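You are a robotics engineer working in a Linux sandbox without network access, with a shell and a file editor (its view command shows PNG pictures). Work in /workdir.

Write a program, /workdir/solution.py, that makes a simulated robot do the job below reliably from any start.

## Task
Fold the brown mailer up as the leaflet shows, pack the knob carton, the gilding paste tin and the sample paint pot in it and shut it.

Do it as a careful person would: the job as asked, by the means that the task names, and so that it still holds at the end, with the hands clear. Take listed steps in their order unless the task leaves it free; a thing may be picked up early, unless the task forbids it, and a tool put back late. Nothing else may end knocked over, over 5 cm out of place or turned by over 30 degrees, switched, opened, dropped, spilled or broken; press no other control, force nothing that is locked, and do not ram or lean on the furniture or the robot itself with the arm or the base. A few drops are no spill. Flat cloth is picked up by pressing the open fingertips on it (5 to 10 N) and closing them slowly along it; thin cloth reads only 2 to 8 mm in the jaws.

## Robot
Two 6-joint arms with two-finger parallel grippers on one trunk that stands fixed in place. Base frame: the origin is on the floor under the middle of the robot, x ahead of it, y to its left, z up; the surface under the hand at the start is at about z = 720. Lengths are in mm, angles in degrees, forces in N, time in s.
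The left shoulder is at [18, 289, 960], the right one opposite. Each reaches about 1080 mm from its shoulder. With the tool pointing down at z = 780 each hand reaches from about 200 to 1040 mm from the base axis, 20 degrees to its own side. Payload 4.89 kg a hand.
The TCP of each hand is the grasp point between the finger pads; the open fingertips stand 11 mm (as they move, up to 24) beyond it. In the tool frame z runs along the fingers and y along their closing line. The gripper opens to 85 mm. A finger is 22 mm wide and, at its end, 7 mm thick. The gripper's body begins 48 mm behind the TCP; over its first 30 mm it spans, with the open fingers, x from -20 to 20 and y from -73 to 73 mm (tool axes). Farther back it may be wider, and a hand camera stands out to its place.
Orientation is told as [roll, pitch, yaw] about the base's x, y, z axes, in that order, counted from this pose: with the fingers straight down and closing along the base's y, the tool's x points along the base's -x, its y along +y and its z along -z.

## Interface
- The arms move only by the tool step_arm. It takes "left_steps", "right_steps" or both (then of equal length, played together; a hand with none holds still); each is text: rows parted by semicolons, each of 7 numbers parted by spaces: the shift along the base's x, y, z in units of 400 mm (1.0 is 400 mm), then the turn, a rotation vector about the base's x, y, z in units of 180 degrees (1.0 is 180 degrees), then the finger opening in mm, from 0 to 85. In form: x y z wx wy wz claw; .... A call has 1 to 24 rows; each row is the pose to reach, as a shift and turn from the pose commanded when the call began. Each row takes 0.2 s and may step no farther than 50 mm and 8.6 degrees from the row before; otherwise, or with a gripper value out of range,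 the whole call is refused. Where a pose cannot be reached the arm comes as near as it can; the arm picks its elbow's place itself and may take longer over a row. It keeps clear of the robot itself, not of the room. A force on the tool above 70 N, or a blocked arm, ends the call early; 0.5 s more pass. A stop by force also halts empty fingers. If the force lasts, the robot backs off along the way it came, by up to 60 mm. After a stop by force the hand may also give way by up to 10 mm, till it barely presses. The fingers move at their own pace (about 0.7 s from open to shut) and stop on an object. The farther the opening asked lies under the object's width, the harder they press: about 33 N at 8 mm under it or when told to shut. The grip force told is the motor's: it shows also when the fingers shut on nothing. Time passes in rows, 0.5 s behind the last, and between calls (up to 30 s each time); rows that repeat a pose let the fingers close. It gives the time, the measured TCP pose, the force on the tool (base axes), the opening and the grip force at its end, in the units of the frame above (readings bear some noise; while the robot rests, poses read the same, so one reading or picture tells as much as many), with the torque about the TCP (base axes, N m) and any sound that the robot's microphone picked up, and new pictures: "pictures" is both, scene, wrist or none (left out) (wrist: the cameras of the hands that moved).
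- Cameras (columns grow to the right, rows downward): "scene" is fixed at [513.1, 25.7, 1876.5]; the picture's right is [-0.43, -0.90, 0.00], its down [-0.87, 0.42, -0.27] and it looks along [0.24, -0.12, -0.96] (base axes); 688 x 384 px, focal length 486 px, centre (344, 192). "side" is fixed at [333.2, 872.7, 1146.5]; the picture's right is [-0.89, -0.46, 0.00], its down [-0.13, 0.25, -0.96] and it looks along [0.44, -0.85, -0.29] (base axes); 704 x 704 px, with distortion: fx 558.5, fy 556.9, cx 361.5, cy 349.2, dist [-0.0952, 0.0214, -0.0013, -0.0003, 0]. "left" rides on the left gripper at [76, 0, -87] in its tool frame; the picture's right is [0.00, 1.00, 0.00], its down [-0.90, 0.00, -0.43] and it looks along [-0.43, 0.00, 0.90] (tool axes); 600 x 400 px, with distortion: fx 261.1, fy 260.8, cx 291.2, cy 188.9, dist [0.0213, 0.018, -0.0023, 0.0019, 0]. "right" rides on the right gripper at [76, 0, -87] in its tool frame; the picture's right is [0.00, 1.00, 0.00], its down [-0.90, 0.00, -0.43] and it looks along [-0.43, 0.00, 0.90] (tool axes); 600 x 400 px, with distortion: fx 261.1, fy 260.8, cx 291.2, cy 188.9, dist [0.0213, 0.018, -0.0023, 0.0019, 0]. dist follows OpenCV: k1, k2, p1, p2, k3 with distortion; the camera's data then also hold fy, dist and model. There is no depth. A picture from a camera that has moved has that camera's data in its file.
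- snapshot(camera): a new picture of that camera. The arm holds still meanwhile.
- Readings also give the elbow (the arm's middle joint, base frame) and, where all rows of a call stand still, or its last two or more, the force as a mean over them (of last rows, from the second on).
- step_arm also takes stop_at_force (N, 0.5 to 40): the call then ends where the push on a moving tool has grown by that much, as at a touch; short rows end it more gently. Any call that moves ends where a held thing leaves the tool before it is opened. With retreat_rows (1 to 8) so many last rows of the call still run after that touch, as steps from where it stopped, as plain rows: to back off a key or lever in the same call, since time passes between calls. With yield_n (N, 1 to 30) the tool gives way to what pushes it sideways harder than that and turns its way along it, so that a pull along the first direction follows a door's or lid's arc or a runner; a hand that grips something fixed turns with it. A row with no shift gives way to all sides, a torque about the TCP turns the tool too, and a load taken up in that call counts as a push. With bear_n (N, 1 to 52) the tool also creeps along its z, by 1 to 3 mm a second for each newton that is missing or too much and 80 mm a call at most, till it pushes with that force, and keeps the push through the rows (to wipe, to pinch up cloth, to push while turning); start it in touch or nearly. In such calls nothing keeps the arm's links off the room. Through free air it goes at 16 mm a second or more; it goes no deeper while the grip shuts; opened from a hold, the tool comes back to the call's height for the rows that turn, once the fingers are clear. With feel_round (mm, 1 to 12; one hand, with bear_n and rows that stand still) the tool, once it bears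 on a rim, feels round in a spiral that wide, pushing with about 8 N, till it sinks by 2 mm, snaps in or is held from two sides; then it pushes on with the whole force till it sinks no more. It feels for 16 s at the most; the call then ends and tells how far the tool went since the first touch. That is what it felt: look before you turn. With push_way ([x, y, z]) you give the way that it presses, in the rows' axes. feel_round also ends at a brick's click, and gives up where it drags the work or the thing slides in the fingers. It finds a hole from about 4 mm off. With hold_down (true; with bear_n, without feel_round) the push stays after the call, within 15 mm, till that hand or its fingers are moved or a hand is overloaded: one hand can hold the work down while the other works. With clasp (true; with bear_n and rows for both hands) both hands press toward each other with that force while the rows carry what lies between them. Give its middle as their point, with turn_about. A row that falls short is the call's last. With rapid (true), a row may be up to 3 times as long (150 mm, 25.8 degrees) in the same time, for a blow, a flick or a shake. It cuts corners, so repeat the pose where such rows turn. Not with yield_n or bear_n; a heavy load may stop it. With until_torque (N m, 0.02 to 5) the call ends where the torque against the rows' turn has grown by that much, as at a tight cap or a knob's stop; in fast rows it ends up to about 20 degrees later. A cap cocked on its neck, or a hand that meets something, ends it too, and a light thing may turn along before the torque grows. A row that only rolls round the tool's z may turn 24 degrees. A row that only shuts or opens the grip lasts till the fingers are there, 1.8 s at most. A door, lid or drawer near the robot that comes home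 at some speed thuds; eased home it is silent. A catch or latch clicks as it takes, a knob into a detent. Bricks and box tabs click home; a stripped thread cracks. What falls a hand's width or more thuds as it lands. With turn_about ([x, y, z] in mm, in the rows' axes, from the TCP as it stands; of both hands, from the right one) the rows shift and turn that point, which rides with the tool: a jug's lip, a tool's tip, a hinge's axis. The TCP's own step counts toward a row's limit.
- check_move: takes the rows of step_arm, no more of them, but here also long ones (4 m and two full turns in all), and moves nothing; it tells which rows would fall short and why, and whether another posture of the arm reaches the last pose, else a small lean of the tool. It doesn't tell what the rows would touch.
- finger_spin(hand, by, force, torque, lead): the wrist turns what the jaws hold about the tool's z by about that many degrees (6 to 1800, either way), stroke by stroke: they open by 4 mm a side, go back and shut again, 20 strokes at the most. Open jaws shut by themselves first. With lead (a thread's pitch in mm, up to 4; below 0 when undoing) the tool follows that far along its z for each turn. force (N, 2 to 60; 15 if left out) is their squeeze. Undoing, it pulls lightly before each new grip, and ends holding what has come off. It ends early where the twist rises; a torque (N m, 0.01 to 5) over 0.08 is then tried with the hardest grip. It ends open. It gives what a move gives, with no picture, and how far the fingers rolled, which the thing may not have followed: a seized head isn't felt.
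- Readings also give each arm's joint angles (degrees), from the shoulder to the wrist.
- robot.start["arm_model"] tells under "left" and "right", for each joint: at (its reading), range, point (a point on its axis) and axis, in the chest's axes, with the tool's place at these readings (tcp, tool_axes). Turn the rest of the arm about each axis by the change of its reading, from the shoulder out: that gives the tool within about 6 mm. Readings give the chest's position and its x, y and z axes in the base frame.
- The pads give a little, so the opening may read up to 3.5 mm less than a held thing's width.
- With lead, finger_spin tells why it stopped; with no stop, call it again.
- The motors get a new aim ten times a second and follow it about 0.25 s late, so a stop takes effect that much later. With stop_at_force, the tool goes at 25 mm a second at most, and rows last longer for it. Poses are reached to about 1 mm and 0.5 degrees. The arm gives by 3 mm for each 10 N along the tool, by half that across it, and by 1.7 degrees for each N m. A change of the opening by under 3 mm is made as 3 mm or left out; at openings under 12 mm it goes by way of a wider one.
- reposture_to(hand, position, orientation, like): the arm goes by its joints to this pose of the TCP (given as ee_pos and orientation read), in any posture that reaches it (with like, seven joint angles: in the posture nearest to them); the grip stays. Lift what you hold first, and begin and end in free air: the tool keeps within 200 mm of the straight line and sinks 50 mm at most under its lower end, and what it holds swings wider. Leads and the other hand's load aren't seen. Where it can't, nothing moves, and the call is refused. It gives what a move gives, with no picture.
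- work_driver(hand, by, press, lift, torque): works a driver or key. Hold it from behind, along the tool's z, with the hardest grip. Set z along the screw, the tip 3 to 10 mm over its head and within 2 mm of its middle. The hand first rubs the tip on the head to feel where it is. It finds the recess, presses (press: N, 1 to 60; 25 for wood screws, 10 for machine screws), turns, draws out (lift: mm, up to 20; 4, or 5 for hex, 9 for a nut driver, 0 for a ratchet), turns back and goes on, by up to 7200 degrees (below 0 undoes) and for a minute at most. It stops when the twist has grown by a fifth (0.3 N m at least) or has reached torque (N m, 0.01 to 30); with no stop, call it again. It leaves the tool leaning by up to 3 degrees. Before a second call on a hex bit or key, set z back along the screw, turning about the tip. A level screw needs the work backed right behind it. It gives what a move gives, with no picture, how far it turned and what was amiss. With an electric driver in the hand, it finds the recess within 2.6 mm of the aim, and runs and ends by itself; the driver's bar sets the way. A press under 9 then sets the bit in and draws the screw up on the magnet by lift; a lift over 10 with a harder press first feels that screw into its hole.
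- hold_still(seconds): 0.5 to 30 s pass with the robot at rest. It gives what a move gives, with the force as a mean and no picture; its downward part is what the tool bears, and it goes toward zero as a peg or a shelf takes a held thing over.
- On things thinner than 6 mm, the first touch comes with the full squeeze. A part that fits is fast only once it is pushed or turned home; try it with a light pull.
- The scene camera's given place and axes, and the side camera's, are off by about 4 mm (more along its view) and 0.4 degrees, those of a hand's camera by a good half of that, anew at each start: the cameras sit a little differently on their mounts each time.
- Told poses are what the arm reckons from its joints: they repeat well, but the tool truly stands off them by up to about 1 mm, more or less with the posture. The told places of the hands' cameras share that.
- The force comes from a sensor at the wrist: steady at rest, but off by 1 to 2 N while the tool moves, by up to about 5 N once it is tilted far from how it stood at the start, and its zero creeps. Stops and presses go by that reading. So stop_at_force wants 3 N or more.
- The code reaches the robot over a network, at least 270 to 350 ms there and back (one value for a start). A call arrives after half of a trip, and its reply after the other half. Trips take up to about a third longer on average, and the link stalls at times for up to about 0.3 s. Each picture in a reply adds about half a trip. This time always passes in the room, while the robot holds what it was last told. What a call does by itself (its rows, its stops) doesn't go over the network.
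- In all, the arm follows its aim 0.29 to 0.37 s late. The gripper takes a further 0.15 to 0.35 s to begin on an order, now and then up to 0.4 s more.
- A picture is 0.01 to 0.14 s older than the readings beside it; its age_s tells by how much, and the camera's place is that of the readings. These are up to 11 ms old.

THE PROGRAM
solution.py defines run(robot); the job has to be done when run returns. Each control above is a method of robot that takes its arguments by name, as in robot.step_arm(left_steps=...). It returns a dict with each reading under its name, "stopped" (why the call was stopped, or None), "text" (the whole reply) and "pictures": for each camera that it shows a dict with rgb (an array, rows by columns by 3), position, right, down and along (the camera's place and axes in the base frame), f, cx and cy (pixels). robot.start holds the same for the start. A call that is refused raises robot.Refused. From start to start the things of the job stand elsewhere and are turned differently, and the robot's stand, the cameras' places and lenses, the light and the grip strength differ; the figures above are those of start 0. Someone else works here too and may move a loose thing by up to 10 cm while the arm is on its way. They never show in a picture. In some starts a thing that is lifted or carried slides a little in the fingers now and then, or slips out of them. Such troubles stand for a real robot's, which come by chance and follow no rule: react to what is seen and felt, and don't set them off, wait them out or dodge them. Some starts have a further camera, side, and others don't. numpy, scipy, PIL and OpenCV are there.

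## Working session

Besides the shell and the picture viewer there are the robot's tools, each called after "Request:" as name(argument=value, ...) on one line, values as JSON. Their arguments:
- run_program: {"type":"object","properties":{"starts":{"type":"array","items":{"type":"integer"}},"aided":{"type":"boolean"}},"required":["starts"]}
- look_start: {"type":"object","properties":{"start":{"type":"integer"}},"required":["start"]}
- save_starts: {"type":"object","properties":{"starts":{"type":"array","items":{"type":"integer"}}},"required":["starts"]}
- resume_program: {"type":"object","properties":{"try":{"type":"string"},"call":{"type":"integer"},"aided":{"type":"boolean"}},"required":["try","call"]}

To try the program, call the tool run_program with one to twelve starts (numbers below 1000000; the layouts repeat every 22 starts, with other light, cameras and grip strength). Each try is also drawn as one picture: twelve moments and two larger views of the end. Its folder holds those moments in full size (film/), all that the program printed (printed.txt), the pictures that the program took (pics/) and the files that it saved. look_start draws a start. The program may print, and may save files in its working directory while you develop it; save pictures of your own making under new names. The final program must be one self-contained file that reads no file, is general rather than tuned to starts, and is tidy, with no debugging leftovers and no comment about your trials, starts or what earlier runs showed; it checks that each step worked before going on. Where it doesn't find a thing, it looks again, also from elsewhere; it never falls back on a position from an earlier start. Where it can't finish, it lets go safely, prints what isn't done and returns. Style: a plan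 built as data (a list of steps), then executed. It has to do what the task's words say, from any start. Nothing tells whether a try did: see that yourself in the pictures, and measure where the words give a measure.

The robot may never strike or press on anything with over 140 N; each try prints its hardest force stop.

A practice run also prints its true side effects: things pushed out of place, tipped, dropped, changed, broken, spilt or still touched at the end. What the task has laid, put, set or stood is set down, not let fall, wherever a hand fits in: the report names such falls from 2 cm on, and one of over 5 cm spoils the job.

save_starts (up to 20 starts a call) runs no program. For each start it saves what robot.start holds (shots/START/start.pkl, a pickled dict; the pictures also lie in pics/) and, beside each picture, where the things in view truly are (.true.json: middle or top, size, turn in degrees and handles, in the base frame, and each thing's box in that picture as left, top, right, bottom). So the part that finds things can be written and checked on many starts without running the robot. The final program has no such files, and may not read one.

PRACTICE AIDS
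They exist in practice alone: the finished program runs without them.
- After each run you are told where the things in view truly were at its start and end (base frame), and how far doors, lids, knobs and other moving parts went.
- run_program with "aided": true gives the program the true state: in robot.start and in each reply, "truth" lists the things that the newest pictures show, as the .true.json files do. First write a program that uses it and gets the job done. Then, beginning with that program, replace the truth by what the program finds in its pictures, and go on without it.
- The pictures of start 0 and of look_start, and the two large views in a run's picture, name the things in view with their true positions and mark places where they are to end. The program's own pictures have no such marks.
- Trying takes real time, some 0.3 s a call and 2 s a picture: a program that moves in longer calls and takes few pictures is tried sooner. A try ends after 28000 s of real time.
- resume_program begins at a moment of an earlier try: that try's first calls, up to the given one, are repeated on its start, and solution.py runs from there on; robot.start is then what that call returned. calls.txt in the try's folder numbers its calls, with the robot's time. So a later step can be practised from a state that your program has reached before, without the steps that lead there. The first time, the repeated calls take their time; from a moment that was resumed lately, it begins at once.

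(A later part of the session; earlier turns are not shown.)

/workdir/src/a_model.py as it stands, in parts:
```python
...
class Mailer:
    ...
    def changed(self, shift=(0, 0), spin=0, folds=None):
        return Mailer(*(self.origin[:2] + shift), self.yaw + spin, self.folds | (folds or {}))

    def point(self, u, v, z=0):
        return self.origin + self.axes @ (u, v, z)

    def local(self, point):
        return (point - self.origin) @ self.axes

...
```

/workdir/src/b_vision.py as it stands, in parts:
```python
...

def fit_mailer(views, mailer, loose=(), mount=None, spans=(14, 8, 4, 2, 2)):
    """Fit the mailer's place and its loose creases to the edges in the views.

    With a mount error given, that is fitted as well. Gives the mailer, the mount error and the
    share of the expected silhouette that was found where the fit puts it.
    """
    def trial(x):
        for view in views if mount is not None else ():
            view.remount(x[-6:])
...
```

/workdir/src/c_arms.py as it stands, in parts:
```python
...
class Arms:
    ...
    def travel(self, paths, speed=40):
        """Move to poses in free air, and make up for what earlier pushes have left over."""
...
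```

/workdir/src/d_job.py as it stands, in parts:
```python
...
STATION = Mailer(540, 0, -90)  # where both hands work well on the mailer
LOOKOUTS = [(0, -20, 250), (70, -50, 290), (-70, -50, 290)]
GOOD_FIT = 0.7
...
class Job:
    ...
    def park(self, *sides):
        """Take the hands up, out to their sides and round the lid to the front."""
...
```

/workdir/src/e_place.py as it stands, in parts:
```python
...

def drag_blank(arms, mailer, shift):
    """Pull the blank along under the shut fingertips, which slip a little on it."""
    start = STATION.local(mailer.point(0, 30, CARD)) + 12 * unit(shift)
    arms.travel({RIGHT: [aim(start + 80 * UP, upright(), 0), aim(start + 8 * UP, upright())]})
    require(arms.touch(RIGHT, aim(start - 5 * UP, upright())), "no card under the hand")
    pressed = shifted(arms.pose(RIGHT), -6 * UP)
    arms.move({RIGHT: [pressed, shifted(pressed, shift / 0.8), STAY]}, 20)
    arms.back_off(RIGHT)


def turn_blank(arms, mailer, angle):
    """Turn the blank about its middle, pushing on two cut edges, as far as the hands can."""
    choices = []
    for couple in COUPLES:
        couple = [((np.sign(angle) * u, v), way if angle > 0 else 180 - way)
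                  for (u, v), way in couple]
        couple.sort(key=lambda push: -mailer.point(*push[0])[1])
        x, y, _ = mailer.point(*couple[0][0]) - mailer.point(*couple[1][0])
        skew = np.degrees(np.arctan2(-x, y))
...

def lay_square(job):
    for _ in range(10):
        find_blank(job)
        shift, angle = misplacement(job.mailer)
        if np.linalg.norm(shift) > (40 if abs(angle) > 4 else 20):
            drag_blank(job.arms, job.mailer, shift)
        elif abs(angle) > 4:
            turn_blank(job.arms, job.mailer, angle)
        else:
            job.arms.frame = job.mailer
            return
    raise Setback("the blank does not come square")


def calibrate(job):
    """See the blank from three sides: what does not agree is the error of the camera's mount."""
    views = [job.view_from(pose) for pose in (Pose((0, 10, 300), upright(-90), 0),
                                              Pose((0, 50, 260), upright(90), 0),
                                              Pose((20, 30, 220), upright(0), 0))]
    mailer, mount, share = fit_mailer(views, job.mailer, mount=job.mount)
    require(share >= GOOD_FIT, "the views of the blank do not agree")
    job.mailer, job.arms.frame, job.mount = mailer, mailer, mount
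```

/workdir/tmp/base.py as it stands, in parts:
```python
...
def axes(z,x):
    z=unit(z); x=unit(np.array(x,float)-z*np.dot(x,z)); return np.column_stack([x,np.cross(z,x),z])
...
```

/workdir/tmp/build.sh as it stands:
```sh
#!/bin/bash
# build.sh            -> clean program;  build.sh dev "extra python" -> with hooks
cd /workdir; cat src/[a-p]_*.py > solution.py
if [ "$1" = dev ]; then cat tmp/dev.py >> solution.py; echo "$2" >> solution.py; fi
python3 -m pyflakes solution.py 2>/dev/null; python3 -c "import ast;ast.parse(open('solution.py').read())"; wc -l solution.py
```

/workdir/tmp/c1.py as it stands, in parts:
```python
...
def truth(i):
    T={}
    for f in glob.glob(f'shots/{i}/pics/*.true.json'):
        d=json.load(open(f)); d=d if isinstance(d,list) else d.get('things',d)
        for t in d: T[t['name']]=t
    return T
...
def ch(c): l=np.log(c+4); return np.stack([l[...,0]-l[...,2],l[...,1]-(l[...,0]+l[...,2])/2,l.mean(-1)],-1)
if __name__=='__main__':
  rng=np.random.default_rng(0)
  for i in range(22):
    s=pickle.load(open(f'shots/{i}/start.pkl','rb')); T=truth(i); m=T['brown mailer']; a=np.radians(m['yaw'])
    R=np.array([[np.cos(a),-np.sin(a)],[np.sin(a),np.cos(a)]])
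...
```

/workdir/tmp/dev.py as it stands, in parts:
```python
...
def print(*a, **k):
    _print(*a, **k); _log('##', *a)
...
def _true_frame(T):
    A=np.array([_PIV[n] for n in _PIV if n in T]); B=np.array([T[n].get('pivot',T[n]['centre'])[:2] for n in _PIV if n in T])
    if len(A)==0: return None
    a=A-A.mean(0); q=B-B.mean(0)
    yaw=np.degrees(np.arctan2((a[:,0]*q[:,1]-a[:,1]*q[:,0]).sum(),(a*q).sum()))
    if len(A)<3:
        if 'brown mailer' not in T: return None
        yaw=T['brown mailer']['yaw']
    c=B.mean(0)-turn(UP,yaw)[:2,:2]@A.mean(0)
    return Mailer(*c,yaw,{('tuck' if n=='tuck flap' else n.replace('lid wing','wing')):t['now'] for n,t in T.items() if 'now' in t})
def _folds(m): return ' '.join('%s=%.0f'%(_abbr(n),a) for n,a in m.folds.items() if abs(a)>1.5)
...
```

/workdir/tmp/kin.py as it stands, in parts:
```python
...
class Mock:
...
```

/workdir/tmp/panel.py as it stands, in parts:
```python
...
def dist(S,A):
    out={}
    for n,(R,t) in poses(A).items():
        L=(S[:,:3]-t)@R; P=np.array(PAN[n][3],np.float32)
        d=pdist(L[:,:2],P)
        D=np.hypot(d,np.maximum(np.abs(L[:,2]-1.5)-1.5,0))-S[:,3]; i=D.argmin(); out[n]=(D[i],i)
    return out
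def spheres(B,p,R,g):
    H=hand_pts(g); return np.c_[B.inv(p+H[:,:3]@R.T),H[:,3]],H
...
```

```bash
cd /workdir && cat > tmp/dry2.py <<'E'
import sys,glob; sys.path.insert(0,'tmp')
from kin import *
import panel
from c1 import truth
src=''.join(open(f).read() for f in sorted(glob.glob('src/[a-p]_*.py')))
G={}; exec(src,G)
G['require']=lambda c,m:None
Job,Mailer,Pose=G['Job'],G['Mailer'],G['Pose']
class M2(Mock):
    def step_arm(s,**k):
        r=Mock.step_arm(s,**k); return r
def positioning(i):
    m=M2(i); t=truth(i)['brown mailer']; job=Job(m); state=[Mailer(*t['centre'][:2],t['yaw'])]
    def find(job):
        job.mailer=state[0]; job.arms.frame=G['STATION']
        job.arms.travel({-1:[G['shifted'](G['parked'](-1),(-40,0,60))]})
        job.arms.travel({1:[Pose(G['STATION'].local(job.mailer.point(0,45))+(0,-30,330),G['upright'](),0)]})
    drag0,turn0=G['drag_blank'],G['turn_blank']
    def drag(arms,mailer,shift):
        drag0(arms,mailer,shift); state[0]=mailer.changed((G['STATION'].axes@shift)[:2]); print(' drag',end='')
    def turn(arms,mailer,angle):
        R0_=m.cmd['right'][1]; n0=len(m.log); turn0(arms,mailer,angle)
        P=[l[1]['right'][0] for l in m.log[n0:] if l[1]['right'][0][0][2]<746]
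        d=Rot.from_matrix(P[-1][1]@P[0][1].T).as_rotvec(degrees=True)[2]
        N=mailer.changed(spin=d); state[0]=N.changed((mailer.point(0,45)-N.point(0,45))[:2]); print(' turn %.0f'%d,end='')
    G.update(find_blank=find,drag_blank=drag,turn_blank=turn)
    print(i,t['yaw'],end=':'); G['lay_square'](job); G.update(drag_blank=drag0,turn_blank=turn0); print(' t=%.0f'%m.t)
    return m,job
if __name__=='__main__':
    for i in range(22): m,job=positioning(i)
E
python3 tmp/dry2.py 2>&1 | cut -c1-250
```

```text
0 -107.0:!!! call 4 {'right low': 717}
!!! call 5 {'right low': 711}
!!! call 6 {'right low': 711}
 drag turn 17 t=32
1 -138.0:!!! call 4 {'right low': 717}
!!! call 5 {'right low': 711}
!!! call 6 {'right low': 711}
 drag!!! call 11 {'left low': 719}
!!! call 12 {'left low': 719}
 turn 47 t=40
2 -105.0:!!! call 4 {'right low': 717}
!!! call 5 {'right low': 711}
!!! call 6 {'right low': 711}
 drag turn 15 t=33
3 -98.0:!!! call 4 {'right low': 717}
!!! call 5 {'right low': 711}
!!! call 6 {'right low': 711}
 drag turn 8 t=32
4 -94.0:!!! call 4 {'right low': 717}
!!! call 5 {'right low': 711}
!!! call 6 {'right low': 711}
 drag t=19
5 -83.0:!!! call 4 {'right low': 717}
!!! call 5 {'right low': 711}
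!!! call 6 {'right low': 711}
 drag turn -7 t=32
6 -65.0:!!! call 4 {'right low': 717}
!!! call 5 {'right low': 711}
!!! call 6 {'right low': 711}
 drag turn -25 t=33
7 -68.0:!!! call 4 {'right low': 717}
!!! call 5 {'right low': 711}
!!! call 6 {'right low': 711}
 drag turn -22 t=33
8 -129.0:!!! call 4 {'right low': 717}
!!! call 5 {'right low': 711}
!!! call 6 {'right low': 711}
 drag turn 39 t=36
9 23.0:!!! call 4 {'right low': 717}
!!! call 5 {'right low': 711}
!!! call 6 {'right low': 711}
 drag turn -49 turn -63 t=57
10 33.0:!!! call 4 {'right low': 717}
!!! call 5 {'right low': 711}
!!! call 6 {'right low': 711}
 drag!!! call 11 {'left low': 719}
!!! call 12 {'left low': 719}
 turn -59!!! call 18 {'left low': 719}
!!! call 19 {'left low': 719}
 turn -63 t=63
11 37.0:!!! call 4 {'right low': 717}
!!! call 5 {'right low': 711}
!!! call 6 {'right low': 711}
 drag turn -63 turn -63 t=63
12 -103.0:!!! call 4 {'right low': 717}
!!! call 5 {'right low': 711}
!!! call 6 {'right low': 711}
 drag turn 13 t=32
13 -109.0:!!! call 4 {'right low': 717}
!!! call 5 {'right low': 711}
!!! call 6 {'right low': 711}
 drag turn 19 t=35
14 -75.0:!!! call 4 {'right low': 717}
!!! call 5 {'right low': 711}
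!!! call 6 {'right low': 711}
 drag!!! call 11 {'left low': 719}
 turn -15 t=33
15 -81.0:!!! call 4 {'right low': 717}
!!! call 5 {'right low': 711}
!!! call 6 {'right low': 711}
 drag turn -9 t=32
16 -140.0:!!! call 4 {'right low': 717}
!!! call 5 {'right low': 711}
!!! call 6 {'right low': 711}
 drag turn 49 t=40
17 -4.0:!!! call 4 {'right low': 717}
!!! call 5 {'right low': 711}
!!! call 6 {'right low': 711}
 drag turn -85 t=43
18 -105.0:!!! call 4 {'right low': 717}
!!! call 5 {'right low': 711}
!!! call 6 {'right low': 711}
 drag turn 15 t=33
19 -112.0:!!! call 4 {'right low': 717}
!!! call 5 {'right low': 711}
!!! call 6 {'right low': 711}
 drag turn 22 t=33
20 -158.0:!!! call 4 {'right low': 717}
!!! call 5 {'right low': 711}
!!! call 6 {'right low': 711}
 drag turn 67 t=42
21 -143.0:!!! call 4 {'right low': 717}
!!! call 5 {'right low': 711}
!!! call 6 {'right low': 711}
 drag!!! call 11 {'left low': 719}
!!! call 12 {'left low': 719}
 turn 52 t=40
```

```bash
cd /workdir && cat > tmp/dry3.py <<'E'
import sys; sys.path.insert(0,'tmp')
from dry2 import *
ab=lambda n:{'tuck':'tf'}.get(n,''.join(w[0] for w in n.replace('wing','lid wing').split()))
m=M2(0); job=Job(m); S=G['STATION']; job.arms.travel({-1:[G['parked'](-1)]}); job.arms.travel({1:[Pose((0,0,300),G['upright'](),0)]})
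def look(job,expected=None):
    job.mailer=job.mailer.changed(folds=expected or {}); job.park(); job.arms.travel({1:[Pose(G['LOOKOUTS'][0],G['upright'](),0)]}); job.arms.travel({1:[G['parked'](1)]})
Job.look=look
class B: inv=staticmethod(lambda p:S.local(p))
tr=G['Arms'].travel; ph=['']
def travel(arms,paths,*a,**k):
    n0=len(m.log); tr(arms,paths,*a,**k); worst={}
    A={ab(n):v for n,v in job.mailer.folds.items()}
    for n,l in m.log[n0:]:
        for side in paths:
            (p,R),g,q=l[G['HAND'][side]]; Sp,H=panel.spheres(B,p,R,g)
            for k_,(d,i) in panel.dist(Sp,A).items():
                if d<4 and d<worst.get((side,k_),(99,))[0]: worst[side,k_]=(round(d),tuple(S.local(p).round()),tuple(H[i,:3].round()))
    if worst: print('   travel',m.n,{k:(v[0],[int(x) for x in v[1]],[int(x) for x in v[2]]) for k,v in worst.items()})
G['Arms'].travel=travel
for step in G['PLAN'][int(sys.argv[1]):]:
    print(step.title,'t=%.0f n=%d'%(m.t,m.n))
    if step.action is G['calibrate']:
        Job.view_from=lambda job,pose:job.arms.travel({1:[pose]}); G['fit_mailer']=lambda v,mm,mount:(mm,mount,1)
    step.action(job)
    if step.folds: job.look(step.folds)
print(m.t,m.n)
E
python3 tmp/dry3.py 1 2>&1 | grep -v "^!!! call [0-9]* {'[a-z]* low': 71[0-9]}" | cut -c1-330
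```

```text
measure the blank t=5 n=2
fold the front wall up t=15 n=5
start the back wall's crease t=61 n=24
fold the back wall up t=97 n=37
fold the right ears in t=124 n=47
fold the left ears in t=157 n=60
raise the right flap t=189 n=73
raise the left flap t=233 n=91
roll the left wall in t=277 n=109
roll the right wall in t=329 n=129
369.5000000000003 147
```

```bash
cd /workdir && tmp/build.sh dev "LAST=2
def AFTER(job):
    job.park(); job.arms.frame=STATION
    job.view_from(Pose((460,190,360),upright(),0)); T=_truth(job.arms.robot.shot); out={'vantage':(job.arms.robot.n,T),'mount':job.mount}
    for n in ('gilding paste tin','knob carton','sample paint pot'):
        if n in T:
            p=STATION.local(np.array(T[n]['centre'])); job.view_from(Pose((p[0],p[1]+76,130),upright(),70)); out[n]=(job.arms.robot.n,_truth(job.arms.robot.shot))
    _pickle.dump(out,open('goods.pkl','wb'))
"
```

```text
1035 solution.py
```

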